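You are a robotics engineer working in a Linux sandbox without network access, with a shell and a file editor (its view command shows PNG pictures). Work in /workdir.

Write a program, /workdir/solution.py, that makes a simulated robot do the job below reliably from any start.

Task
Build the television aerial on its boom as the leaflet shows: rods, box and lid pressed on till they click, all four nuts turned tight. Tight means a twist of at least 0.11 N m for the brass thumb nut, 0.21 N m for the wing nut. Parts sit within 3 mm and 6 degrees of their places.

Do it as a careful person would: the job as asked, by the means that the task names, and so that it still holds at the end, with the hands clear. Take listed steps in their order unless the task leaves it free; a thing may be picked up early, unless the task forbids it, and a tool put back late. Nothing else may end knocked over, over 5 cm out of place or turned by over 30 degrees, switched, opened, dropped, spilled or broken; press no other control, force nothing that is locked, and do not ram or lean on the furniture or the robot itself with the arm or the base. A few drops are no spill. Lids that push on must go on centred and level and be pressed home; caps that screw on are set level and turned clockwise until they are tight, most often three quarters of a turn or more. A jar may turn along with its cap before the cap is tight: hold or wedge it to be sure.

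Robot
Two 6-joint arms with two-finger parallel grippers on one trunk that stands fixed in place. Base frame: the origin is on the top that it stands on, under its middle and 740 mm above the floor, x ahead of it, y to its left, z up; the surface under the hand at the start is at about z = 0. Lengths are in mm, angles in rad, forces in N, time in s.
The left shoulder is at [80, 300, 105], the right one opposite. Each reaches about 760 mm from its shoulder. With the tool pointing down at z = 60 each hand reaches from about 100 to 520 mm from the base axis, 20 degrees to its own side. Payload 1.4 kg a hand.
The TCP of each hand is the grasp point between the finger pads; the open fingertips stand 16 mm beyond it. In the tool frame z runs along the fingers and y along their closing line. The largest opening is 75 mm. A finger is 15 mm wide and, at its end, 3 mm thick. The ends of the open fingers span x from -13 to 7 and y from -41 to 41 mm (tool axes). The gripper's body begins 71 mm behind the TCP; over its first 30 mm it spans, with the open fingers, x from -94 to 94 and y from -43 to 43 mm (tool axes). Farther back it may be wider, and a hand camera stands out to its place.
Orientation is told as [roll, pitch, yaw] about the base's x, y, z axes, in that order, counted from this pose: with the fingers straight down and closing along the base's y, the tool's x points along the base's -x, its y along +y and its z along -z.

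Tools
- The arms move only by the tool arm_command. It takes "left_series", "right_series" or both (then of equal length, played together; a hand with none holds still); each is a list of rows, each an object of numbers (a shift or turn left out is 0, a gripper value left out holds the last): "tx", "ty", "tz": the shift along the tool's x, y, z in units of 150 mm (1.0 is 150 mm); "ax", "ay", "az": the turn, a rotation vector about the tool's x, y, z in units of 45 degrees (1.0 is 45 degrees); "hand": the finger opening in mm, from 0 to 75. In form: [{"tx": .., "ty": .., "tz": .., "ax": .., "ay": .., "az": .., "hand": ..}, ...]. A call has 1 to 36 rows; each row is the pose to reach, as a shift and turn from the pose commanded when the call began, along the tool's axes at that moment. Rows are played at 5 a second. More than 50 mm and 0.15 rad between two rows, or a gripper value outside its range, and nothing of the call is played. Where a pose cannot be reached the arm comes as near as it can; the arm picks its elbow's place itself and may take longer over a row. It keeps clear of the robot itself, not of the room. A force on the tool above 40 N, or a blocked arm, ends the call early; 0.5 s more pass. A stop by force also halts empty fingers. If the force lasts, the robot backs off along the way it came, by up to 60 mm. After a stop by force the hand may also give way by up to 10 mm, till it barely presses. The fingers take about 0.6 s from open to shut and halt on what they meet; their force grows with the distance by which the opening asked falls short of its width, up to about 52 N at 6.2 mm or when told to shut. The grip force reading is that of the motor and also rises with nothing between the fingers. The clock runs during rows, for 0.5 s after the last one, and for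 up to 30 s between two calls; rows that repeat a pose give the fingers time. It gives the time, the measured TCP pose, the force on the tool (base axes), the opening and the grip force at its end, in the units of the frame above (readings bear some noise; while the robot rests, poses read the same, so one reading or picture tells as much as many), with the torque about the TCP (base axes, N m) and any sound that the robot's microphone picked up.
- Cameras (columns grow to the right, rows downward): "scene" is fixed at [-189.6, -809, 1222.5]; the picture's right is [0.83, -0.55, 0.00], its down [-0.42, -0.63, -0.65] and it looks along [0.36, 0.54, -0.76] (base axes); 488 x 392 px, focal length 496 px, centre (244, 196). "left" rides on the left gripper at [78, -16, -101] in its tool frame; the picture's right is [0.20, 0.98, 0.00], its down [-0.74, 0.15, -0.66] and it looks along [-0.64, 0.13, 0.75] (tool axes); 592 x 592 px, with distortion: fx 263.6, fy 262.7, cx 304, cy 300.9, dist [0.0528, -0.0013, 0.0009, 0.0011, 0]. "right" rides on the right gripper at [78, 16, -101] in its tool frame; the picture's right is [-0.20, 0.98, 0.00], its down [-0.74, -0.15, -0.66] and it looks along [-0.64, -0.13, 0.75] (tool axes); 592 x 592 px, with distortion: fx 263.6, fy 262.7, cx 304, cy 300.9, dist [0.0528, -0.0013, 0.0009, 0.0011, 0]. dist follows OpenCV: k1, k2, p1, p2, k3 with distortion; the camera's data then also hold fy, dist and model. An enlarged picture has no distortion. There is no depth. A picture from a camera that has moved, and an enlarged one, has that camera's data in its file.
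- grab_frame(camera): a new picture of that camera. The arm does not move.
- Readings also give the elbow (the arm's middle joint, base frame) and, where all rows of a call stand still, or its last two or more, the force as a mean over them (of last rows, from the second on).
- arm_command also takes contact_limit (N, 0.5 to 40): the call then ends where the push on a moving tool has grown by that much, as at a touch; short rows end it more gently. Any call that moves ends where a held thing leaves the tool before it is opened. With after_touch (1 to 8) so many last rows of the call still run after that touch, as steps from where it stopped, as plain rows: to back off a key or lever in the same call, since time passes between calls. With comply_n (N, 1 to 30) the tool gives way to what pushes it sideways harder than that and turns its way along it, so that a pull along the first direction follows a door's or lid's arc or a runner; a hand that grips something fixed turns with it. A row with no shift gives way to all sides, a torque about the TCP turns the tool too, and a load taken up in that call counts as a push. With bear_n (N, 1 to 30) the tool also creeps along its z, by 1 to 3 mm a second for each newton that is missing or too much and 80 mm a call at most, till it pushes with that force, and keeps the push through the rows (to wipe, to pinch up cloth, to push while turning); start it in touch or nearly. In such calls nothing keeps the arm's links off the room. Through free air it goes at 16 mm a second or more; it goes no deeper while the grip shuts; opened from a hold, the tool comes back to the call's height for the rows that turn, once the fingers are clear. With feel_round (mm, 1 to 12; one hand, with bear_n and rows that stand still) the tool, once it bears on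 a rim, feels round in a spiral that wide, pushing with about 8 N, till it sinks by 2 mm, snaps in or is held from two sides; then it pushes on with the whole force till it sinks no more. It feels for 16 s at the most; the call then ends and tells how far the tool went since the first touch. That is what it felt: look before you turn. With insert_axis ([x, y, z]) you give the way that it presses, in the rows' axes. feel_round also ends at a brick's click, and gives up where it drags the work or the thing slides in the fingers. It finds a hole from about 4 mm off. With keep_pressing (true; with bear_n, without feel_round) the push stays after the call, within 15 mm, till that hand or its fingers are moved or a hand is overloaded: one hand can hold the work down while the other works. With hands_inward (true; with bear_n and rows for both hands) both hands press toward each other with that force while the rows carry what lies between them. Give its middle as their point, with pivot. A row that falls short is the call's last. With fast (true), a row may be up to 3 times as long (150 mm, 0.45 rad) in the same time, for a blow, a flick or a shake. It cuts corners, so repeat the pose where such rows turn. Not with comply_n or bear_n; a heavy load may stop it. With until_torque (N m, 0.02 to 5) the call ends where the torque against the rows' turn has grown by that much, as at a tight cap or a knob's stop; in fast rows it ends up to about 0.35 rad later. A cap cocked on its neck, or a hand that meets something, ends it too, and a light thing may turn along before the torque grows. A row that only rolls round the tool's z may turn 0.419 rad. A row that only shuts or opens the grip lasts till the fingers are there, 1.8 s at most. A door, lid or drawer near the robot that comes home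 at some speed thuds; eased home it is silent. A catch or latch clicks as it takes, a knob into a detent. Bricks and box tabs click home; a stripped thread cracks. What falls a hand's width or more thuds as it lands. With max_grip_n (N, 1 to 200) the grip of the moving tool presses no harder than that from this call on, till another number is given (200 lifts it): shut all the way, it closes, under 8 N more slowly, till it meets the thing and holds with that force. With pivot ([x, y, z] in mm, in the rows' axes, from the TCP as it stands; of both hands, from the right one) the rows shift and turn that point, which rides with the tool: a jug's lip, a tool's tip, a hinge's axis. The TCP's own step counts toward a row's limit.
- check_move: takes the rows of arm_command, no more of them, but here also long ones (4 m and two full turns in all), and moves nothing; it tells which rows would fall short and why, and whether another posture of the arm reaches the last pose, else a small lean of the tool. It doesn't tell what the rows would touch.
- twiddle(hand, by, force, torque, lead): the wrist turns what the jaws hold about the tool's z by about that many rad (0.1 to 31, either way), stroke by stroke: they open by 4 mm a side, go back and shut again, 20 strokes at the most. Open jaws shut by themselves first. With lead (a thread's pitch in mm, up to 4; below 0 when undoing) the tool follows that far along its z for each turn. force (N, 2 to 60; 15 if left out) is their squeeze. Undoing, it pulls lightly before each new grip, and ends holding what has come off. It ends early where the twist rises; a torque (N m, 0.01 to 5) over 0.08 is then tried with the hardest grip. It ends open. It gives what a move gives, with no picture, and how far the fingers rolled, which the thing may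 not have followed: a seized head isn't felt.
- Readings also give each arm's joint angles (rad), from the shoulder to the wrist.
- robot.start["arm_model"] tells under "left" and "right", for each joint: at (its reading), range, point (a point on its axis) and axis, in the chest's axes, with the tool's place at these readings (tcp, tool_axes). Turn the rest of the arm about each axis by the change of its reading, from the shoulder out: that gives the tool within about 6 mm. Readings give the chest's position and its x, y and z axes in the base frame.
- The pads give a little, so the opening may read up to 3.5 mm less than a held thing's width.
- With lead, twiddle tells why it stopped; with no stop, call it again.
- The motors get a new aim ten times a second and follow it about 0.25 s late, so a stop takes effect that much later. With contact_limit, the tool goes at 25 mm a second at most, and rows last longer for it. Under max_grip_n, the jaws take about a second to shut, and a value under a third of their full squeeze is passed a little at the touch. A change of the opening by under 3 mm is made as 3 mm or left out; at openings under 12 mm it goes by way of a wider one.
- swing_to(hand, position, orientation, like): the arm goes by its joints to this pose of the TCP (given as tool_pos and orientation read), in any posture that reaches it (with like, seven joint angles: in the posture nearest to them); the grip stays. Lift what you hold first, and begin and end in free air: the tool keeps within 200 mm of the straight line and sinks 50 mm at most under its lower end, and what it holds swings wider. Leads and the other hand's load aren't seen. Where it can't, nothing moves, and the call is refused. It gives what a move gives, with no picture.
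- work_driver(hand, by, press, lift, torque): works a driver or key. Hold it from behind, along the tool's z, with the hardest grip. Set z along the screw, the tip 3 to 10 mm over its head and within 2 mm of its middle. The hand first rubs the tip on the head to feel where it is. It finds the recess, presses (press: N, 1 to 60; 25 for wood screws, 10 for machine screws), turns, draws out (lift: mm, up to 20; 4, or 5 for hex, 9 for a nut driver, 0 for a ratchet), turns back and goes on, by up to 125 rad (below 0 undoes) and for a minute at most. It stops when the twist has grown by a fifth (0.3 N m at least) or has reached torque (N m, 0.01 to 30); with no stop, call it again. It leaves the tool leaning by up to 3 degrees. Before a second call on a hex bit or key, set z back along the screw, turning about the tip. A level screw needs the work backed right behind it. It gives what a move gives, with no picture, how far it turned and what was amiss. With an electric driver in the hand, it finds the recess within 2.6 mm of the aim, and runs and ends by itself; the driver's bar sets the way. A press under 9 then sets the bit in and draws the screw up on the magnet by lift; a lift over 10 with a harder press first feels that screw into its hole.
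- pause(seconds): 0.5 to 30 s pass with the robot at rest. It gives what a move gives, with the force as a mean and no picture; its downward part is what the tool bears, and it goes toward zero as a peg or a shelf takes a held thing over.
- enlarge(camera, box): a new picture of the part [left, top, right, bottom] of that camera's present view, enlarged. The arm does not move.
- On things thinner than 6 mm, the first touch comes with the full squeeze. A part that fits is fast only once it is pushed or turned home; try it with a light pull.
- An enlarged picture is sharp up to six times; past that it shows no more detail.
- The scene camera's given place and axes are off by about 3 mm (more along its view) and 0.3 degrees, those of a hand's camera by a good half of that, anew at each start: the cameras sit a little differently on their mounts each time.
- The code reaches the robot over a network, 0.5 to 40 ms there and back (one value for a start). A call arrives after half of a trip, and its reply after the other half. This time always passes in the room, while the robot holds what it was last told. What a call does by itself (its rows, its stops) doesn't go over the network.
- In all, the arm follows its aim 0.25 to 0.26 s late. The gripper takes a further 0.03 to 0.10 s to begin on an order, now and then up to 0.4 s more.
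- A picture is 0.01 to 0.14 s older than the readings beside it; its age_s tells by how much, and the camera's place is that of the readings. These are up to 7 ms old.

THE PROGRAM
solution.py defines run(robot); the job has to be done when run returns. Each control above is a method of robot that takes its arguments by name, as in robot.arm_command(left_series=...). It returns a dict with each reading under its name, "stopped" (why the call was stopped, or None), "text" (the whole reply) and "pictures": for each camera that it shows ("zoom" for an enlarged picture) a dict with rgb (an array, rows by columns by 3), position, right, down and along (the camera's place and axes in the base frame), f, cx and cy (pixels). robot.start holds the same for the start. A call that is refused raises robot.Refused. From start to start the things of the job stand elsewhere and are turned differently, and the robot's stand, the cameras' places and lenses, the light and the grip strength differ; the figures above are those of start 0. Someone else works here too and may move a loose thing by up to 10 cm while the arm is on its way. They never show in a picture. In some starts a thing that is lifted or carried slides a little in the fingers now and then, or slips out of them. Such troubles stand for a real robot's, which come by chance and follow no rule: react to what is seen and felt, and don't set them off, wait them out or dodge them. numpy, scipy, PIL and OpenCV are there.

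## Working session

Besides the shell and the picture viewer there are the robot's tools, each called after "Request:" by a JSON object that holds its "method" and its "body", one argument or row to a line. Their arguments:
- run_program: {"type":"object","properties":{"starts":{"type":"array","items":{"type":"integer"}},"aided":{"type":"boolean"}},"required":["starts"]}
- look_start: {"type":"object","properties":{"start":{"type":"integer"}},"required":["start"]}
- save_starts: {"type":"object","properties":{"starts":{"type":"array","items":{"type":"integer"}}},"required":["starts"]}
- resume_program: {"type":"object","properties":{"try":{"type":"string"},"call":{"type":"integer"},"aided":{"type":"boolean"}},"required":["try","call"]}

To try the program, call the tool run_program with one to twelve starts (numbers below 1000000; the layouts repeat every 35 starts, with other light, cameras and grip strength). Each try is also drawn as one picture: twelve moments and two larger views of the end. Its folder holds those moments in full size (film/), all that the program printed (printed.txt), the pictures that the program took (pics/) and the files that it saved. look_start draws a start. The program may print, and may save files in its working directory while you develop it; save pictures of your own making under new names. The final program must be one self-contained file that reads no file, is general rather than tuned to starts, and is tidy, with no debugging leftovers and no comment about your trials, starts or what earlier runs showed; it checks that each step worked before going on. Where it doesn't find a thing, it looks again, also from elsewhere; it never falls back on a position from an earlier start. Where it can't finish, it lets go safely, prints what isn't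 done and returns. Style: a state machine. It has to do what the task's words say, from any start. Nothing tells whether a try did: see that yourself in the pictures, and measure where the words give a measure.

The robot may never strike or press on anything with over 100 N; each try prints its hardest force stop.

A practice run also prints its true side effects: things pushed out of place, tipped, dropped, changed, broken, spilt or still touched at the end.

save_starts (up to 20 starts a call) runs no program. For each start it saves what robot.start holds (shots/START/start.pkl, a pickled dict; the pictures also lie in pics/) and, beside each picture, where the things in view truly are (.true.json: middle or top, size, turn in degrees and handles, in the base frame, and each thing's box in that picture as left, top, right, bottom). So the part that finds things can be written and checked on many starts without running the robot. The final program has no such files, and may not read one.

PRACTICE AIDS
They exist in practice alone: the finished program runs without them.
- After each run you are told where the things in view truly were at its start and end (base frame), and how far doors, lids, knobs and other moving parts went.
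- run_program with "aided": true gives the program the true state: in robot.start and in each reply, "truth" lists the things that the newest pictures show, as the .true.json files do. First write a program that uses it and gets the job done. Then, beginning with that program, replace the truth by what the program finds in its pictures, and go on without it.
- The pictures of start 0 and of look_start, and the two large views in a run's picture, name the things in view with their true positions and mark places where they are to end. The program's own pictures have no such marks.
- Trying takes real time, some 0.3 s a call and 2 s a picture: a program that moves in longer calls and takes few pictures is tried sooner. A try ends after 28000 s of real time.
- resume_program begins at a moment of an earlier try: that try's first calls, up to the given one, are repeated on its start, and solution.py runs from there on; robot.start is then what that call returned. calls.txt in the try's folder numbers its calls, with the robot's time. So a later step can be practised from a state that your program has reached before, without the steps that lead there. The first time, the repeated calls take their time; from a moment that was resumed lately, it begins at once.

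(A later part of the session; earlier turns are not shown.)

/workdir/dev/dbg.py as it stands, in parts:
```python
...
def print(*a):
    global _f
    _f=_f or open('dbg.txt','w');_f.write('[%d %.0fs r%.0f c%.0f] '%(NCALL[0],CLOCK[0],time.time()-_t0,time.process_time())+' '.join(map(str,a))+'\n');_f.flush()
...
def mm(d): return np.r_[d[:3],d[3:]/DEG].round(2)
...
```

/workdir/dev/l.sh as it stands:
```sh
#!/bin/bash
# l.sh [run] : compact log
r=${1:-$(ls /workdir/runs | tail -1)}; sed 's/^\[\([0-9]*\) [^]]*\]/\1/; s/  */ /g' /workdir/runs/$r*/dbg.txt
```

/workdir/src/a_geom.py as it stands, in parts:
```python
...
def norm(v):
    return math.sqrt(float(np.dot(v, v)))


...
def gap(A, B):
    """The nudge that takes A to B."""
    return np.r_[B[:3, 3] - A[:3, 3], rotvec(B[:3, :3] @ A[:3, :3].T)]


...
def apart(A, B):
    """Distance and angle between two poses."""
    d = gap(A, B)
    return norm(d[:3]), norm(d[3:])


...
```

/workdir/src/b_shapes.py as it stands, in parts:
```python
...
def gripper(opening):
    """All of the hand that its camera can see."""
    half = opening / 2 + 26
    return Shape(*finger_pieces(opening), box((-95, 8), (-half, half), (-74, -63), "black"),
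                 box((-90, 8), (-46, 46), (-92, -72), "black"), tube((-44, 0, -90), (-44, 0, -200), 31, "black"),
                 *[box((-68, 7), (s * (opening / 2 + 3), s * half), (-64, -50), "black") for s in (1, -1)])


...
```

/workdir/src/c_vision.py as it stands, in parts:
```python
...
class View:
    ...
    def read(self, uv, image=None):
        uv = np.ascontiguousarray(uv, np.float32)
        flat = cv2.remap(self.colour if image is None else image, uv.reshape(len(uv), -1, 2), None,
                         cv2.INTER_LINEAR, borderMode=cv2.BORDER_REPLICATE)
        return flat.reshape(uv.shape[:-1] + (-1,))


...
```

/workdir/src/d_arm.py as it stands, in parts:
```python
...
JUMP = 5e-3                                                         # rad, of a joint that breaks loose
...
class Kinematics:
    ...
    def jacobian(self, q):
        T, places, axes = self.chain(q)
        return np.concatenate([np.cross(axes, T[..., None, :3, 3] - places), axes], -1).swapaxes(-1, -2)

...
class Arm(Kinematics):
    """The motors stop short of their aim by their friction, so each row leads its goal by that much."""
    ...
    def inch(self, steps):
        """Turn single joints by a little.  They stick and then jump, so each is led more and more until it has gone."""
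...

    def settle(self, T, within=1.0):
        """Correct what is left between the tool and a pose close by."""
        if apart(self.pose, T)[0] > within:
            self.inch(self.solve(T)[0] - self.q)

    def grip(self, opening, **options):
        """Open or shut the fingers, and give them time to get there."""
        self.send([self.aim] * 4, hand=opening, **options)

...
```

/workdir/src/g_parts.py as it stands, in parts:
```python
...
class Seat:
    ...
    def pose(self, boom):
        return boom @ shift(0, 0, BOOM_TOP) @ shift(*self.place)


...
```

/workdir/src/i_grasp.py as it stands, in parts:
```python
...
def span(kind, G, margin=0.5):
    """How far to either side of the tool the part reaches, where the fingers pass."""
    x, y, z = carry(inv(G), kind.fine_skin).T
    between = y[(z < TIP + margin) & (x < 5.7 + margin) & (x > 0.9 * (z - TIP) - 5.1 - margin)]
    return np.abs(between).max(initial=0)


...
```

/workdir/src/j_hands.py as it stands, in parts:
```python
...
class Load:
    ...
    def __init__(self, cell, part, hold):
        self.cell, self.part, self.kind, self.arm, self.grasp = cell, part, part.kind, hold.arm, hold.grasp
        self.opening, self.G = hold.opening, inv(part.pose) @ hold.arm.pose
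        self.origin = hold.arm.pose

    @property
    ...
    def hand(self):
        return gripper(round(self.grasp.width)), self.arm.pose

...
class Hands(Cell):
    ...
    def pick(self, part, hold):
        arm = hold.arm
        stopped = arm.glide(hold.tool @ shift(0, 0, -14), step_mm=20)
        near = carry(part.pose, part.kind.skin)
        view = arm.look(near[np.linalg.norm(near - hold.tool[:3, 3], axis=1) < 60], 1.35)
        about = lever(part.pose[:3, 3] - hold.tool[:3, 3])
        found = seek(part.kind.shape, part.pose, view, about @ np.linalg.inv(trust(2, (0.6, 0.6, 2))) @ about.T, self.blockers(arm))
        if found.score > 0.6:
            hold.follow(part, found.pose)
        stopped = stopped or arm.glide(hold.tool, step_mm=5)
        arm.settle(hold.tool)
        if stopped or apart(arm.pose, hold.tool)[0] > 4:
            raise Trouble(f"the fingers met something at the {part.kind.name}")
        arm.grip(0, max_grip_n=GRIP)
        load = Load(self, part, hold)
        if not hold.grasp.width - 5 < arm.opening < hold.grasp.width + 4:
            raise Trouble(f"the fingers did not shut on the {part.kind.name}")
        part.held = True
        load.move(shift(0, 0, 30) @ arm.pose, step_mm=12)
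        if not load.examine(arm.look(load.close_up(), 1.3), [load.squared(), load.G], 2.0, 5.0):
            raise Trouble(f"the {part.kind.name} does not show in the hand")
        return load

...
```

```bash
cd /workdir && cat src/l_screw.py dev/dbg.py dev/m9.py dev/build.py
```

```text
@dataclass
class Thread:
    pitch: float            # mm
    tight: float            # N m, as the task asks
    wanted: float           # N m, as read: with the joint's friction, and with room to spare
    behind: float           # rad by which the pads lag the nut, so that their squeeze helps to turn it


THREADS = {WING_NUT: Thread(1.0, 0.21, 0.37, 0.13), THUMB_NUT: Thread(0.7, 0.11, 0.23, 0.0)}


class Winder:
    """Turns a nut that is on its stud, stroke by stroke.  nut is its pose as this arm meets it."""

    def __init__(self, cell, arm, seat):
        self.cell, self.arm, self.seat, self.kind, self.thread = cell, arm, seat, seat.kind, THREADS[seat.kind]
        self.grasp = next(grasp for grasp in GRASPS[seat.kind] if grasp.mounts)
        self.opening = self.grasp.width + 11
        self.nut = self.upright(seat.part.pose)
        self.G = inv(self.nut) @ arm.pose

    @staticmethod
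    def upright(T):
        return shift(0, 0, T[2, 3]) @ level(T)

    def twist(self):
        return self.arm.reply[self.arm.side + "_torque"][2]

    def turned(self, angle):
        return self.nut @ shift(0, 0, -self.thread.pitch * angle / (2 * math.pi)) @ turn(Z, -angle)

    def room(self):
        """The turns, from here to the end of the wrist's roll."""
        turns = np.arange(0.13, 4.4, 0.13)
        q, margin = self.arm.solve(np.array([self.turned(a) @ self.G for a in turns]))
        return turns[np.cumprod((margin > 0.0) & (self.arm.roll(q) < -FIRST_ROLL + 0.2)) > 0]

    def wind(self, turns, **options):
        """Turn the nut clockwise, bearing on it lightly.  Returns why the robot stopped early, or None."""
        path = self.arm.solve(np.array([self.turned(a) @ self.G for a in turns]))[0]
        stopped = self.arm.follow(path, push=-2.5 * Z, **options)
        short = (gap(self.turned(turns[-1]) @ self.G, self.arm.pose)[5] + 0.3) % (2 * math.pi) - 0.3
        self.nut = self.turned(turns[-1] - short)
        return stopped

    def regrip(self, force, behind):
        """Let go of the nut, turn the hand back as far as it goes, and take hold again."""
        arm, G = self.arm, turn(Z, behind) @ self.grasp.pose
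        arm.grip(self.opening)
        now = gap(self.nut @ G, arm.pose)[5]
        backs = np.arange(-0.5, 0.75, 1 / len(self.kind.twins)) * 2 * math.pi
        rolls = arm.roll(arm.q) - 0.92 * (backs - now)
        q, margin = arm.solve(np.array([self.nut @ turn(Z, back) @ G for back in backs]))
        back = backs[(margin > 0) & (arm.roll(q) > FIRST_ROLL - 0.2) & (np.abs(arm.roll(q) - rolls) < 1)].max()
        turns = np.linspace(now, back, 3 + int(abs(back - now) / 0.13))[1:]
        rises = np.minimum(4, 8 * np.minimum(np.abs(turns - now), np.abs(back - turns)))
        path = [self.nut @ shift(0, 0, rise) @ turn(Z, a) @ G for a, rise in zip(turns, rises)]
        stopped = arm.follow(arm.solve(np.array(path))[0])
        self.nut = self.nut @ turn(Z, back)
        self.look()
        arm.settle(self.nut @ G, 1.5)
        arm.grip(0, max_grip_n=force)
        self.G = inv(self.nut) @ arm.pose
        if stopped or abs(arm.opening - self.grasp.width + 1) > 3:
            raise Trouble(f"the fingers did not shut on the {self.kind.name}")

    def look(self):
        view = self.arm.look(carry(self.nut, self.kind.skin), 1.6)
        doubt = np.linalg.inv(trust((1.5, 1.5, 1.0), (0.7, 0.7, 6 if self.kind is WING_NUT else 0.1)))
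        found = seek(self.kind.shape, self.nut, view, doubt, self.cell.blockers(self.arm, self.seat.part))
        if found.score > 0.5:
            self.nut = self.upright(found.pose)

    def tighten(self):
        """Turn by small steps with the hardest grip.  Returns the greatest twist that has been read."""
        self.regrip(200, self.thread.behind)
        twists = [0.0, 0.0]
        for angle in np.arange(0.06, min(self.room()[-1], 1.6), 0.06):
            q = self.arm.solve(self.turned(angle) @ self.G)[0]
            if self.arm.send([q + self.arm.strain(q, -2.5 * Z) - self.arm.droop] * 2):
                break
            twists.append(self.twist())
            means = np.convolve(twists, np.ones(3) / 3, "valid")
            if means[-1] > self.thread.wanted or means[-1] < 0.7 * means.max() > 0.7 * self.thread.tight:
                break
        self.nut = self.turned(-gap(self.nut @ self.G, self.arm.pose)[5])
        self.arm.send([self.arm.motors - self.arm.droop])
        return np.convolve(twists + [0], np.ones(3) / 3, "valid").max()

    def run_down(self):
        for _ in range(40):
            turns = self.room()
            stopped = len(turns) and self.wind(turns, until_torque=0.5 * self.thread.tight)
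            if (stopped or self.twist() > 0.7 * self.thread.tight) and self.tighten() > self.thread.wanted - 0.03:
                return
            self.regrip(GRIP, self.thread.behind / 2)
        raise Trouble(f"the {self.kind.name} does not get tight")
# ---- dev harness
import pickle,time,os,sys,traceback
_f=None;_t0=time.time();NCALL=[0];CLOCK=[0];PICN=[0];TRUTH={}
_print=print
def print(*a):
    global _f
    _f=_f or open('dbg.txt','w');_f.write('[%d %.0fs r%.0f c%.0f] '%(NCALL[0],CLOCK[0],time.time()-_t0,time.process_time())+' '.join(map(str,a))+'\n');_f.flush()
np.set_printoptions(precision=2,suppress=True,linewidth=200)
class Spy:
    def __init__(s,robot): s.r=robot;s.start=robot.start;s.Refused=robot.Refused
    def __getattr__(s,n):
        f=getattr(s.r,n)
        def g(**k):
            NCALL[0]+=1
            r=f(**k);CLOCK[0]=r.get('clock',CLOCK[0])
            TRUTH['now']=r.get('truth') or TRUTH.get('now')
            extra={a:b for a,b in r.items() if a not in s.start and a not in('truth','pictures','text','stopped','taken') and not any(w in a for w in('mean','allow a turn','times; it'))}
            if r.get('stopped') or extra: print('   !',n,r.get('stopped'),extra)
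            return r
        return g
def mm(d): return np.r_[d[:3],d[3:]/DEG].round(2)
def snap(name,view,items,blockers=()):
    im=view.rgb.copy()
    for j,(shape,T) in enumerate(items):
        line=outline(shape,T,view,blockers,260)
        if len(line.points)<2: continue
        uv,n,sc=trace(line,T,view);w=np.hypot(.25*sc,.7);off,cl=edge_offsets(view,uv,n,w)
        for u,g in zip(uv,cl*(np.abs(off)<1.2*w)): cv2.circle(im,(int(u[0]*16),int(u[1]*16)),20,((0,255,0),(0,255,255))[j%2] if g>.5 else (255,0,0),-1,cv2.LINE_AA,4)
    PICN[0]+=1;cv2.imwrite('d%04d_%03d_%s.jpg'%(NCALL[0],PICN[0],name.replace(' ','_')),im[...,::-1])
ARMF='mount friction droop slack motors q pose opening force aim aim_known hand errors'.split()
def save(cell,name,**extra):
    d=dict(n=NCALL[0],arms=[{k:getattr(a,k) for k in ARMF} for a in cell.arms],boom=cell.boom,leaflet=cell.leaflet,active=cell.arms.index(cell.active) if cell.active else None,
      parts=[dict(vars(p),kind=p.kind.name) for p in cell.parts],extra=extra)
    pickle.dump(d,open('ck%04d_%s.pkl'%(NCALL[0],name.replace(' ','_')),'wb'))
    if not os.path.exists('start.pkl'): pickle.dump({k:v for k,v in cell.robot.start.items()},open('start.pkl','wb'))
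def restore(robot,path,make):
    d=pickle.load(open(path,'rb'));now=robot.start;robot.start=pickle.load(open(os.path.dirname(path)+'/start.pkl','rb'));NCALL[0]=d['n']
    cell=make(robot)
    for a,s in zip(cell.arms,d['arms']): a.__dict__.update(s)
    cell.surveyed=True;cell.boom,cell.leaflet=d['boom'],d['leaflet'];cell.active=None if d['active'] is None else cell.arms[d['active']]
    K={k.name:k for k in KINDS+(UNKNOWN,)};cell.parts=[Part(**dict(p,kind=K[p['kind']])) for p in d['parts']]
    return cell,d['extra']
def listing(cell):
    for p in sorted(cell.parts,key=lambda p:p.kind.name): print('    ',p.kind.name,p.core.round(1),'tilt %.0f score %.2f'%(math.degrees(math.acos(np.clip(p.pose[2,2],-1,1))),p.score),'M'*p.mounted)
def _wrap(cls,name,after):
    f=getattr(cls,name)
    def g(self,*a,**k):
        r=f(self,*a,**k);after(self,r,*a,**k);return r
    setattr(cls,name,g)
_seek=seek;LAST=[]
def seek(*a,**k):
    r=_seek(*a,**k);LAST.append((a[0],r,a[2],a[4] if len(a)>4 else ()));del LAST[:-4];return r
def _ex(self,ok,view,starts,*a):
    own=min((inv(t@self.grasp.pose)@self.G for t in self.kind.twins),key=lambda M:norm(rotvec(M[:3,:3])))
    print('  held',self.kind.name,ok,[round(l[1].score,2) for l in LAST[-len(starts):]],'G-nominal',mm(gap(np.eye(4),own)),'change',mm(gap(np.eye(4),inv(starts[0])@self.G)),'gap',self.arm.opening)
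    if len(starts)>1 or not ok: snap('held_'+self.kind.name,view,[(self.kind.shape,self.part.pose)],[self.hand()])
_wrap(Load,'examine',_ex)
def _fg(self,ok,shape,place,view,*a):
    print('  guide',ok,round(LAST[-1][1].score,2),'seat vs map',mm(gap(self.seat.pose(self.cell.boom),self.seat.pose(self.boom))),'offset',mm(self.offset()))
    v=view;snap('guide_'+self.load.kind.name,v,[(shape,self.boom@place),(self.load.kind.shape,self.load.part.pose)],[self.load.hand()])
_wrap(Fitter,'find_guide',_fg)
_refind=refind
def refind(part,view,blockers,floor):
    r=_refind(part,view,blockers,floor);print('  refind',part.kind.name,round(r.score,2),'moved',mm(gap(part.pose,r.pose)),'vs rest',mm(gap(part.kind.settled(r.pose,floor),r.pose))[2:5]);snap('hover_'+part.kind.name,view,[(part.kind.shape,r.pose)],blockers);return r
def state(arm,*a):
    print(*a,'p',arm.pose[:3,3].round(1),'F',arm.force,'aim-m',((arm.aim-arm.motors)*1e3).round(),'gap',arm.opening)
def fetch(cell,seat):
    """dev: bring a part of the seat's kind into a mounting grasp"""
    for _ in range(8):
        part=min((p for p in cell.loose() if p.kind is seat.kind),key=lambda p:norm(p.core-seat.pose(cell.boom)[:3,3]))
        pl=Planner(cell,part,seat);h=pl.first_hold()
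        print('PLAN',part.kind.name,part.core.round(),h.arm.side,'w',h.grasp.width,'cost %.2f'%h.cost,'tool z',h.tool[:3,2].round(2),'mounts',h.grasp.mounts)
        if not cell.approach(part,h): continue
        load=cell.pick(part,h)
        if h.grasp.mounts:
            ft=Fitter(cell,load,seat)
            if ft.cost<np.inf: return ft
        P=pl.destination(load.arm,load.G,load.grasp.width,load.opening);print('  dest',P[:3,3].round(),'tilt',round(math.degrees(math.acos(P[2,2]))))
        cell.set_down(load,P);state(load.arm,'  set down')
def true(cell,part):
    c=part.core-[cell.boom[0,3]-330,0,0];ts=[t for t in TRUTH.get('now') or [] if t['name'].split()[-1]==part.kind.name.split()[-1] or part.kind.name in t['name']]
    return {k:v for k,v in min(ts,key=lambda t:norm(np.subtract(t['centre'],c))).items() if k not in('name','box','size')} if ts else None
def _dip(self,r,h): state(self.arm,'  dip',h,'->',mm(self.offset()))
_wrap(Fitter,'dip',_dip)
def _steer(self,r,a,h): print('  steer',r,np.round(a,1),'->',mm(self.offset()))
_wrap(Fitter,'steer',_steer)
_hf=Hold.follow
def _hold_follow(self,part,P):
    print('  hold.follow',mm(gap(part.pose,P)),'floor',carry(P,part.kind.shape.points)[:,2].min().round(1),'score',round(LAST[-1][1].score,2) if LAST else '');_hf(self,part,P)
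Hold.follow=_hold_follow
def _settle(self,r,T,*a): print('  settled',mm(gap(T,self.pose)),'F',self.force)
_wrap(Arm,'settle',_settle)
def save_ft(ft,name):
    l=ft.load;save(ft.cell,name,part=ft.cell.parts.index(l.part),G=l.G,grasp=GRASPS[l.kind].index(l.grasp),opening=l.opening,boom=ft.boom,twin=ft.twin)
def restore_ft(cell,e,seat):
    part=cell.parts[e['part']];l=Load(cell,part,Hold(cell.active,GRASPS[part.kind][e['grasp']],None,e['opening'],0));l.G=e['G'];ft=Fitter(cell,l,seat);ft.boom,ft.twin=e['boom'],e['twin'];return ft
def quiet():
    global snap
    snap=lambda *a,**k:0
def _wind(self,r,turns,**k): print('  wind %.2f'%turns[-1],r,'z %.1f'%self.nut[2,3],'roll %.2f'%self.arm.roll(self.arm.q),'M',self.twist(),'F',self.arm.force)
_wrap(Winder,'wind',_wind)
def _regrip(self,r,*a): print('  regrip',a,round(LAST[-1][1].score,2),mm(gap(self.grasp.pose,self.G)),'z %.1f'%self.nut[2,3],'gap',self.arm.opening,true(self.cell,self.seat.part))
_wrap(Winder,'regrip',_regrip)
_tw=Winder.tighten
def _tighten(self):
    T=[];f=self.twist;self.twist=lambda:(T.append(f()),T[-1])[1]
    r=_tw(self);del self.twist;print('  tighten %.2f'%r,T);return r
Winder.tighten=_tighten
def mount(cell,seat,ft=None):
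    ft=ft or fetch(cell,seat);arm,load=ft.arm,ft.load;save_ft(ft,'held_'+seat.kind.name);ft.enter();seat.part=part=load.part
    if seat.fixing=='rests': ft.lower(-1.5)
    elif seat.fixing=='screws':
        ft.lower(2);part.held,part.mounted=False,True;save_ft(ft,'on_'+seat.kind.name);w=Winder(cell,arm,seat);w.run_down();load.opening=w.opening
    else:
        ft.lower(0);save_ft(ft,'on_'+seat.kind.name);f=arm.follow
        def g(*a,**k): r=f(*a,**k);state(arm,'   press',k,mm(ft.offset()));return r
        arm.follow=g;print('CLICK',ft.press());del arm.follow;ft.look_close()
    print('MOUNTED',seat.kind.name,mm(ft.offset()));cell.let_go(load,shift(0,0,45)@arm.pose);part.mounted=True
    part.pose=seat.pose(cell.boom)@turn(Z,math.atan2(part.pose[1,0],part.pose[0,0]) if seat.fixing=='screws' else 0)
    snap('done',arm.look(carry(seat.pose(ft.boom),seat.kind.skin),1.5),[]);print('TRUE',true(cell,part));save(cell,'done_'+seat.kind.name)
# NOZ
def run(robot):
    robot=Spy(robot);cell,e=restore(robot,CK,Hands);S=seats();ft=None;n=sum(p.mounted for p in cell.parts)
    held=[p for p in cell.parts if p.held]
    if held: ft=Fitter(cell,Load(cell,held[0],Hold(cell.active,GRASPS[WING_NUT][0],None,44,0)),S[n]) if 'G' not in e else restore_ft(cell,e,S[n])
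    for seat in S[n:]:
        mount(cell,seat,ft);ft=None
import glob,sys
main=sys.argv[1] if len(sys.argv)>1 else None
parts=[open(f).read() for f in sorted(glob.glob('/workdir/src/[a-z]_*.py')) if not(main and '/z_' in f and 'NOZ' in open(main).read())]
if main:
    parts.append(open('/workdir/dev/dbg.py').read())
    parts.append('CK=%r\n'%(glob.glob('/workdir/runs/'+sys.argv[2]+'*')[0] if len(sys.argv)>2 else None))
    if len(sys.argv)>2: print(parts[-1])
    parts.append(open(main).read())
src=''.join(parts).rstrip()+'\n';compile(src,'solution.py','exec')
open('/workdir/solution.py','w').write(src)
```

```bash
cd /workdir && ls runs/027*/ | tail -30; ls runs/027*/pics | tail -5; cat dev/sh.py; ls runs/027*/d06*
```

```text
d0218_001_guide_wing_nut.jpg
d0220_002_guide_wing_nut.jpg
d0224_003_guide_wing_nut.jpg
d0229_004_guide_wing_nut.jpg
d0231_005_guide_wing_nut.jpg
d0233_006_guide_wing_nut.jpg
d0235_007_guide_wing_nut.jpg
d0237_008_guide_wing_nut.jpg
d0387_009_done.jpg
d0390_010_hover_wing_nut.jpg
d0400_011_held_wing_nut.jpg
d0407_012_hover_wing_nut.jpg
d0413_013_held_wing_nut.jpg
d0415_014_guide_wing_nut.jpg
d0417_015_guide_wing_nut.jpg
d0420_016_guide_wing_nut.jpg
d0423_017_guide_wing_nut.jpg
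d0429_018_guide_wing_nut.jpg
d0432_019_guide_wing_nut.jpg
d0434_020_guide_wing_nut.jpg
d0436_021_guide_wing_nut.jpg
d0598_022_done.jpg
d0601_023_hover_box_base.jpg
dbg.txt
film
film.png
pics
printed.txt
solution.py
start.pkl
657_zoom.png
660_left.json
660_left.png
662_zoom.json
662_zoom.png
import sys,glob,cv2
sys.path.insert(0,'/workdir/dev');import vw
# usage: sh.py cols size files...
cols,size=int(sys.argv[1]),int(sys.argv[2]);fs=sys.argv[3:]
vw.sheet([cv2.imread(f)[...,::-1] for f in fs],'a',cols,size,[f.split('/')[-1][:22] for f in fs])
runs/027_start0/d0601_023_hover_box_base.jpg
```

```bash
cd /workdir && python dev/sh.py 3 560 runs/027_start0/d0601_023_hover_box_base.jpg runs/027_start0/pics/660_left.png runs/027_start0/pics/662_zoom.png; ls runs/027_start0/film; tail -12 runs/027_start0/calls.txt | cut -c1-200; cat runs/027_start0/printed.txt | tail -20 | cut -c1-200
```

```text
00_413s.png
01_462s.png
02_487s.png
03_543s.png
04_608s.png
05_691s.png
06_728s.png
07_808s.png
08_911s.png
09_1022s.png
10_1077s.png
11_1173s.png
595 1160.0 s arm_command
596 1161.5 s arm_command
597 1163.1 s arm_command
598 1163.1 s enlarge
599 1163.9 s swing_to
600 1166.8 s arm_command
601 1166.8 s grab_frame
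602 1169.9 s arm_command
603 1170.0 s enlarge
604 1171.8 s arm_command
605 1172.5 s arm_command
606 1173.2 s arm_command
Traceback (most recent call last):
  File "solution.py", line 2358, in run
    mount(cell,seat,ft);ft=None
    ~~~~~^^^^^^^^^^^^^^
  File "solution.py", line 2340, in mount
    ft=ft or fetch(cell,seat);arm,load=ft.arm,ft.load;save_ft(ft,'held_'+seat.kind.name);ft.enter();seat.part=part=load.part
             ~~~~~^^^^^^^^^^^
  File "solution.py", line 2304, in fetch
    load=cell.pick(part,h)
  File "solution.py", line 1970, in pick
    raise Trouble(f"the fingers met something at the {part.kind.name}")
<run_path>.Trouble: the fingers met something at the box base
```

View /workdir/v/a.jpg

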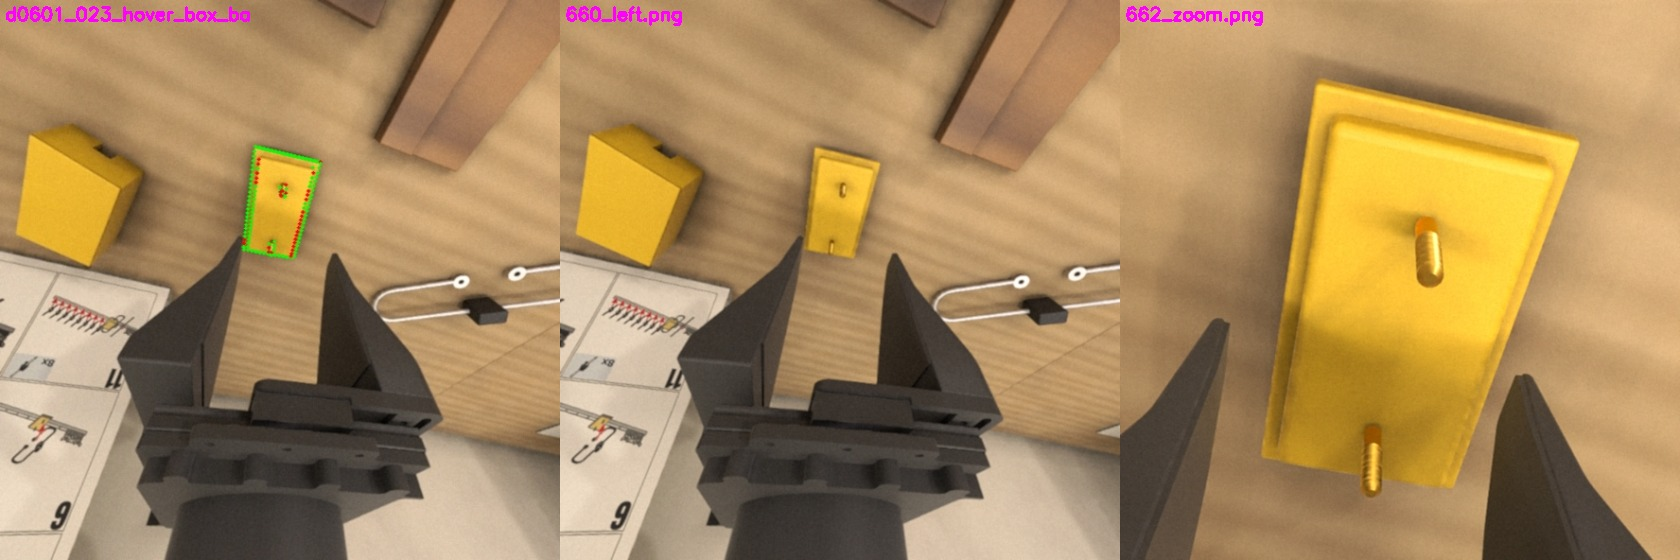

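```bash
cd /workdir && python - <<'E'
import re
p='src/d_arm.py';s=open(p).read()
old=s[s.index("    def settle(self, T, within=1.0):"):s.index("    def grip(self")]
new='''    def settle(self, T, within=1.2):
        """Correct what is left between the TCP and a place close by: by the wrist, and by one more joint for the depth."""
        for _ in range(3):
            miss, J = gap(self.pose, T)[:3], self.jacobian(self.q)[:3]
            deep = max((1, 2), key=lambda joint: abs(J[:, joint] @ self.pose[:3, 2]))
            joints = [3, 4] + [deep] * bool(abs(miss @ self.pose[:3, 2]) > within)
            steps = np.zeros(6)
            steps[joints] = np.linalg.lstsq(J[:, joints], miss, rcond=None)[0]
            if norm(miss) < within or np.abs(steps).max() < JUMP / 2 or self.inch(steps):
                return

'''
s=s.replace(old,new);open(p,'w').write(s)
p='src/j_hands.py';s=open(p).read()
s=s.replace("""        self.origin = hold.arm.pose
""","""        self.origin, self.width = hold.arm.pose, hold.arm.opening + 1
""")
s=s.replace("return gripper(round(self.grasp.width)), self.arm.pose","return gripper(round(self.width)), self.arm.pose")
s=s.replace("if stopped or apart(arm.pose, hold.tool)[0] > 4:","if stopped or apart(arm.pose, hold.tool)[0] > 4.5:")
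s=s.replace("if not hold.grasp.width - 5 < arm.opening < hold.grasp.width + 4:","if not hold.grasp.width - 4 < load.width < 2 * span(part.kind, load.G, 3) + 3:")
open(p,'w').write(s)
p='dev/dbg.py';s=open(p).read()
s=s.replace("def _settle(self,r,T,*a): print('  settled',mm(gap(T,self.pose)),'F',self.force)\n_wrap(Arm,'settle',_settle)","""_st=Arm.settle
def _settle(self,T,*a):
    b=mm(gap(T,self.pose));n=NCALL[0];_st(self,T,*a);print('  settled',b[:3],'->',mm(gap(T,self.pose)),'calls',NCALL[0]-n,'F',self.force)
Arm.settle=_settle""")
s=s.replace("load.G,load.grasp.width,load.opening)","load.G,load.width,load.opening)")
s=s.replace("opening=l.opening,boom=ft.boom","opening=l.opening,width=l.width,boom=ft.boom").replace("l.G=e['G'];ft=","l.G=e['G'];l.width=e.get('width',l.width);ft=")
open(p,'w').write(s)
E
python dev/build.py dev/m9.py 027_start0/ck0598
```

```text
CK='/workdir/runs/027_start0/ck0598_done_wing_nut.pkl'
```

Request:
{"method": "resume_program", "body": {
  "try": "027_start0",
  "call": 598,
  "aided": true
}}

```text
start 0: the program crashed; ended at 1391 s after 190 calls; force stops 0; side effects: none; picture: runs/028_start0/film.png
truly, at the start (base frame, mm): folded dipole middle [476.0, 504.0, 11.0], turned -149.0 degrees; matching board middle [478.0, 52.0, 7.0], turned -87.0 degrees; mast clamp block middle [227.0, 440.0, 11.0], turned 176.0 degrees; mast clamp strap middle [687.0, 407.0, 8.0], turned 54.0 degrees; short aerial rod middle [195.0, -409.0, 8.0], turned 138.0 degrees; short aerial rod middle [196.0, -222.0, 8.0], turned -12.0 degrees; short aerial rod middle [444.0, -271.0, 8.0], turned 22.0 degrees; short aerial rod middle [582.0, -336.0, 8.0], turned 149.0 degrees; short aerial rod middle [331.0, -394.0, 8.0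], turned 36.0 degrees; short aerial rod middle [587.0, -437.0, 8.0], turned -104.0 degrees; short aerial rod middle [184.0, 0.0, 8.0], turned -176.0 degrees; short aerial rod middle [416.0, -127.0, 8.0], turned -11.0 degrees; long reflector rod middle [160.0, 204.0, 8.0], turned -6.0 degrees; junction box base middle [457.0, 291.0, 19.0], turned -83.0 degrees; brass thumb nut middle [484.0, -77.0, 9.0], turned 167.0 degrees; junction box lid middle [494.0, 162.0, 18.0], turned 69.0 degrees
truly, at the end (base frame, mm): folded dipole middle [342.0, 133.0, 29.0], turned -111.0 degrees; matching board middle [375.0, 95.0, 11.0], turned -103.0 degrees; mast clamp block middle [330.0, 257.0, 42.0], turned 90.0 degrees; short aerial rod middle [444.0, -271.0, 8.0], turned 22.0 degrees; short aerial rod middle [582.0, -336.0, 8.0], turned 149.0 degrees; short aerial rod middle [331.0, -394.0, 8.0], turned 36.0 degrees; short aerial rod middle [587.0, -437.0, 8.0], turned -104.0 degrees; short aerial rod middle [184.0, 0.0, 8.0], turned -176.0 degrees; short aerial rod middle [416.0, -127.0, 8.0], turned -11.0 degrees; long reflector rod middle [160.0, 204.0, 8.0], turned -6.0 degrees; junction box base middle [425.0, 136.0, 14.0], turned -98.0 degrees; brass thumb nut middle [354.0, 107.0, 19.0], turned 162.0 degrees; junction box lid middle [494.0, 163.0, 18.0], turned 68.0 degrees; aerial boom middle [330.0, 20.0, 46.0], turned -90.0 degrees; leaflet middle [670.0, 6.0, 133.0], turned -90.0 degrees; tuner module middle [287.0, -658.0, 31.0], turned -90.0 degrees
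Traceback (most recent call last):
  File "solution.py", line 2366, in run
    mount(cell,seat,ft);ft=None
    ~~~~~^^^^^^^^^^^^^^
  File "solution.py", line 2351, in mount
    ft.lower(2);part.held,part.mounted=False,True;save_ft(ft,'on_'+seat.kind.name);w=Winder(cell,arm,seat);w.run_down();load.opening=w.opening
                                                                                                           ~~~~~~~~~~^^
  File "solution.py", line 2235, in run_down
    self.regrip(GRIP, self.thread.behind / 2)
    ~~~~~~~~~~~^^^^^^^^^^^^^^^^^^^^^^^^^^^^^^
  File "solution.py", line 2284, in g
    r=f(self,*a,**k);after(self,r,*a,**k);return r
  File "solution.py", line 2204, in regrip
    raise Trouble(f"the fingers did not shut on the {self.kind.name}")
<run_path>.Trouble: the fingers did not shut on the thumb nut
```

```bash
cd /workdir && dev/l.sh 028 | head -75 | cut -c1-200
```

```text
598 PLAN box base [464. 291. 15.] left w 35.6 cost 0.47 tool z [-0.01 -0. -1. ] mounts True
601 refind box base 0.79 moved [ 3.8 -3.54 -0.43 -0.25 -0.4 -0.19] vs rest [-1.51 -0.42 0.22]
601 hold.follow [ 3.8 -3.54 -0.43 -0.25 -0.4 -0.19] floor -1.7 score 
603 hold.follow [0.29 3.59 0.07 0.96 1.1 0.2 ] floor -1.9 score 0.89
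621 settled [1.9 0.21 1.8 ] -> [-0.49 -0.11 -0.73 0.17 0.18 -0.03] calls 17 F [0.1 0. 0.5]
624 held box base True [0.9, 0.9] G-nominal [ 0.01 -0.14 0.08 0.2 -0.13 0.03] change [-0.57 -0.14 -0.75 0.2 -0.31 0.04] gap 41.4
626 held box base True [0.62] G-nominal [-0.22 -0.28 0.01 -0.07 -0.3 -0.39] change [-0.23 -0.14 -0.06 -0.27 -0.17 -0.42] gap 41.4
626 guide True 0.81 seat vs map [0.76 2.29 0.29 0.64 0.19 0.16] offset [-1.13 -5.33 24.4 -1.07 0.02 -0.44]
628 held box base True [0.81] G-nominal [-0.2 -0.11 0.29 0.1 -0.13 -0.04] change [0.02 0.17 0.28 0.17 0.17 0.35] gap 41.4
628 guide True 0.91 seat vs map [-0.6 2.24 1.54 0.7 0.42 0. ] offset [ 3.26 -0.42 14.22 0.03 -0.68 0.52]
631 steer True [0. 0.] -> [-0.43 -0.13 14.89 -0.03 0.21 0.51]
632 held box base True [0.79] G-nominal [-0.26 -0.11 0.37 0.07 -0.12 -0.02] change [-0.06 0. 0.08 -0.03 0.01 0.02] gap 41.4
632 guide True 0.94 seat vs map [-0.84 2.24 1.73 0.73 0.52 -0.04] offset [-0.25 -0.13 14.77 -0.1 0.1 0.57]
633 dip 7 -> [-1.37 0.47 8.79 0.5 1.12 0.57] p [337.6 113.8 58.8] F [-1. 1. 0.4] aim-m [ 2. 6. 1. -4. -2. -0.] gap 41.4
634 held box base True [0.8] G-nominal [-0.4 -0.18 0.5 -0.19 0.39 0.02] change [-0.15 -0.06 0.13 -0.26 0.51 0.04] gap 41.4
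634 guide True 0.92 seat vs map [-1.34 2.25 1.22 0.75 0.6 -0.06] offset [-0.88 0.44 9.43 0.22 0.53 0.62]
636 held box base True [0.8] G-nominal [-0.42 -0.18 0.49 -0.18 0.4 0.03] change [-0.02 -0. -0.01 0.01 0.01 0.01] gap 41.4
636 guide True 0.82 seat vs map [-0.53 2.26 1.04 0.74 0.56 0.02] offset [-0.88 0.56 9.44 -0.21 -0.22 -0.21]
637 press {'push': array([-0., -0., -6.])} [-0.16 0.07 9.3 0.04 0.21 -0.13] p [339. 113.5 58.5] F [ 0.6 -0.4 6.9] aim-m [ 0. 21. 20. -42. 14. 3.] gap 41.4
638 press {'push': array([ -0., -0., -10.])} [-0.48 0.26 9.22 -0.01 0.13 -0.13] p [338.7 113.7 58.5] F [-0.9 -0.4 10.4] aim-m [ 2. 39. 25. -62. 24. 3.] gap 41.4
639 press {'push': array([ -0., -0., -15.])} [-1.02 0.85 7.71 0.17 0.22 -0.01] p [338.2 114.2 57. ] F [-3.3 1.6 12.1] aim-m [ 0. 56. 33. -87. 35. 1.] gap 41.4
640 press {'push': array([ -0., -0., -20.])} [-1.11 0.9 7.21 0.17 0.22 -0.01] p [338.1 114.3 56.5] F [-0.8 1.2 18.6] aim-m [ -2. 76. 47. -118. 50. 0.] gap 41.4
641 press {'push': array([ -0., -0., -25.])} [-1.11 0.9 7.21 0.17 0.22 -0.01] p [338.1 114.3 56.5] F [-1.4 0.6 25. ] aim-m [ 0. 95. 59. -148. 63. 0.] gap 41.4
642 press {'push': array([ -0., -0., -30.])} [ 4.31 1.09 -2.53 0.73 -0.62 -0.05] p [343.1 114.4 46.7] F [-0.6 0.4 23.7] aim-m [ 0. 97. 59. -139. 60. 2.] gap 41.8
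643 press {'push': array([ -0., -0., -34.])} [ 3.62 1.54 -6.98 0.7 -0.67 -0.16] p [342.4 115. 42.2] F [-3.4 2.4 30.2] aim-m [ 0. 121. 79. -178. 68. 4.] gap 42.0
644 press {'push': array([[ -0., -0., -17.],
 [ -0., -0., -2.]])} [ 4.23 0.67 -2.75 0.19 -1.23 -0.21] p [342.9 114.2 46.5] F [-0.8 0.74 4.48] aim-m [ 0. 22. 4. -13. 9. 2.] gap 41.8
644 CLICK False
645 held box base True [0.56] G-nominal [ 0.79 0.4 0.1 0.52 -1.46 0.78] change [ 1.21 0.58 -0.38 0.7 -1.87 0.75] gap 41.8
645 guide True 0.88 seat vs map [-0.02 2.26 1.05 0.74 0.52 0.02] offset [ 4.36 0.32 -3.16 0.89 0.67 0.55]
645 MOUNTED box base [ 4.36 0.32 -3.16 0.89 0.67 0.55]
648 TRUE {'centre': [425.0, 132.0, 14.0], 'yaw': -92.0, 'tilt': 133, 'foot_top_z': [-15.0, 42.0]}
648 PLAN dipole [499. 510. 17.] left w 13.8 cost 0.00 tool z [ 0.19 0.14 -0.97] mounts True
650 refind dipole 0.79 moved [ 1.57 -2.18 -1.21 -0.34 0. -0.33] vs rest [1.19 0.73 0.23]
650 hold.follow [ 1.57 -2.18 -1.21 -0.34 0. -0.33] floor 0.8 score 0.88
652 hold.follow [-0.36 1.57 0.12 0.02 -0.09 0.81] floor 0.8 score 0.64
660 settled [ 1.36 -0.9 1.61] -> [ 1.37 0.63 -0.04 -0.11 -0.35 0.1 ] calls 7 F [ 0.8 -0.5 0.8]
663 held dipole True [0.57, 0.57] G-nominal [-0.62 0.09 -1.72 -1.81 -0.05 0.25] change [-0.44 0.09 -2.1 -1.81 0.2 0.25] gap 13.1
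665 held dipole True [0.69] G-nominal [-0.47 0.31 0. -0.79 -1.05 -0.3 ] change [ 0.16 0.16 1.73 1.02 -0.99 -0.56] gap 13.1
665 guide True 0.85 seat vs map [2.31 1.14 0.54 0.53 0.31 0.26] offset [-7.18 -0.55 34.98 0.52 1.11 -0.63]
667 held dipole True [0.54] G-nominal [-0.94 0.23 0.42 -0.77 -1.49 0.39] change [-0.46 -0.08 0.43 0.02 -0.44 0.68] gap 13.1
667 guide False 0.25 seat vs map [2.31 1.14 0.54 0.53 0.31 0.26] offset [ 0.42 0.07 19.24 -0.01 0.61 0.92]
668 dip 12.399999999999999 -> [-0.9 0.67 11.26 0.69 2.02 0.88] p [341.8 148.4 74.8] F [-3. 0.9 -1. ] aim-m [ 2. -3. 2. -5. 0. 2.] gap 13.1
669 held dipole True [0.57] G-nominal [-1.07 0.34 0.62 -0.52 -1.35 0.44] change [-0.13 0.1 0.2 0.26 0.13 0.05] gap 13.1
669 guide False 0.21 seat vs map [2.31 1.14 0.54 0.53 0.31 0.26] offset [-0.94 0.66 11.3 0.95 1.89 0.92]
671 held dipole True [0.57] G-nominal [-1.08 0.33 0.7 -0.42 -1.51 0.51] change [-0. -0.01 0.07 0.1 -0.16 0.07] gap 13.1
671 guide False 0.25 seat vs map [2.31 1.14 0.54 0.53 0.31 0.26] offset [ 1.44 -0.02 1.84 -0.03 -0.18 -0.02]
671 MOUNTED dipole [ 1.44 -0.02 1.84 -0.03 -0.18 -0.02]
674 TRUE {'centre': [341.0, 121.0, 29.0], 'yaw': -109.0, 'tilt': 57, 'foot_top_z': [-9.0, 67.0]}
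674 PLAN board [485. 55. -0.] left w 14.4 cost 0.00 tool z [ 0.48 0.01 -0.88] mounts False
676 refind board 0.77 moved [ 4.58 -2.67 -0.74 1.49 -0.22 0.31] vs rest [-3.79 0.15 0.8 ]
676 hold.follow [ 4.58 -2.67 -0.74 1.49 -0.22 0.31] floor -4.2 score 0.25
678 hold.follow [-3.04 -3.39 0.33 -0.02 1.53 -0.32] floor -4.7 score 0.89
686 settled [-0.16 0.64 1.19] -> [ 0.32 -0.27 0.19 -0.28 0.06 -0.18] calls 7 F [-2.2 0.5 -0.1]
689 held board True [0.93, 0.93] G-nominal [ 0.31 -0.19 -1.22 0.25 0.85 -0.03] change [ 1.15 -0.19 -0.84 0.25 0.86 -0.03] gap 12.9
689 dest [125. -35. 0.] tilt 0
693 set down p [124.4 0.2 67.4] F [-0.3 -0.7 -0.1] aim-m [-0. 3. -4. -3. 3. 2.] gap 27.9
693 PLAN board [125. -35. 3.] left w 14.4 cost 0.00 tool z [ 0. 0. -1.] mounts True
695 refind board 0.95 moved [ 0.27 -1.58 -0.03 -1.24 0.13 0.02] vs rest [-0.03 -1.24 0.13]
695 hold.follow [ 0.27 -1.58 -0.03 -1.24 0.13 0.02] floor -0.7 score 0.93
697 hold.follow [ 0.42 1.23 1.54 0.79 0.3 -0.07] floor 1.2 score 0.91
710 settled [0.54 0.13 1.33] -> [ 0.1 -0.79 1.14 0.01 0.54 0.23] calls 12 F [ 0.3 -1.1 1.4]
713 held board True [0.93, 0.93] G-nominal [ 0.16 -0.1 -0.43 0.04 -0.51 0.41] change [ 0.49 -0.1 0.8 0.04 -0.63 0.41] gap 13.1
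715 held board True [0.89] G-nominal [-0.09 -0.31 -1.24 0.62 0.16 1. ] change [-0.26 -0.21 -0.81 0.59 0.66 0.59] gap 13.1
715 guide True 0.82 seat vs map [-1.17 -2. 0.52 0.12 0.5 -0.34] offset [ 2.7 3.79 26.27 0.8 -1.16 0.98]
717 held board True [0.94] G-nominal [-0.08 0.04 0.02 0.56 -0.58 0.52] change [ 0.02 0.37 1.25 -0.06 -0.74 -0.47] gap 13.1
717 guide False 0.1 seat vs map [-1.17 -2. 0.52 0.12 0.5 -0.34] offset [ 0.73 -0.02 15.35 -0.06 0.99 -0.52]
719 steer True [0. 0.] -> [-0.65 -0.92 15.57 -0.03 1.15 -0.73]
720 held board True [0.94] G-nominal [-0.17 0.08 0.23 0.61 -0.74 0.53] change [-0.09 0.04 0.21 0.05 -0.16 0.01] gap 13.1
720 guide False 0.11 seat vs map [-1.17 -2. 0.52 0.12 0.5 -0.34] offset [-0.78 -0.94 15.79 0.02 1.31 -0.72]
722 steer True [0. 0.] -> [-0.16 0.14 15.63 0.36 1.12 -0.72]
723 held board True [0.94] G-nominal [-0.2 0.11 0.3 0.74 -0.78 0.58] change [-0.03 0.03 0.07 0.14 -0.04 0.05] gap 13.1
723 guide False 0.07 seat vs map [-1.17 -2. 0.52 0.12 0.5 -0.34] offset [-0.2 0.15 15.7 0.49 1.15 -0.67]
724 dip 7.9 -> [-0.65 0.43 8.77 1.09 2.2 -0.67] p [338.3 109.8 71.3] F [-1.4 0.2 -0.9] aim-m [-3. 4. 1. -2. 0. 0.] gap 13.1
725 held board True [0.95] G-nominal [-0.18 0.05 0.3 0.36 -0.71 0.39] change [ 0.02 -0.06 -0.01 -0.38 0.07 -0.18] gap 13.1
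```

```bash
cd /workdir && ls runs/028_start0/d06[2-4]* ; python dev/sh.py 3 560 runs/028_start0/d0624* runs/028_start0/d0632* runs/028_start0/d0634* runs/028_start0/d0636* runs/028_start0/d0645* runs/028_start0/d0648*; ls runs/028_start0/*.pkl
```

```text
runs/028_start0/d0624_002_held_box_base.jpg
runs/028_start0/d0626_003_guide_box_base.jpg
runs/028_start0/d0628_004_guide_box_base.jpg
runs/028_start0/d0632_005_guide_box_base.jpg
runs/028_start0/d0634_006_guide_box_base.jpg
runs/028_start0/d0636_007_guide_box_base.jpg
runs/028_start0/d0645_008_guide_box_base.jpg
runs/028_start0/d0648_009_done.jpg
runs/028_start0/ck0624_held_box_base.pkl
runs/028_start0/ck0636_on_box_base.pkl
runs/028_start0/ck0648_done_box_base.pkl
runs/028_start0/ck0663_held_dipole.pkl
runs/028_start0/ck0674_done_dipole.pkl
runs/028_start0/ck0713_held_board.pkl
runs/028_start0/ck0730_done_board.pkl
runs/028_start0/ck0753_held_thumb_nut.pkl
runs/028_start0/ck0779_on_thumb_nut.pkl
runs/028_start0/start.pkl
```

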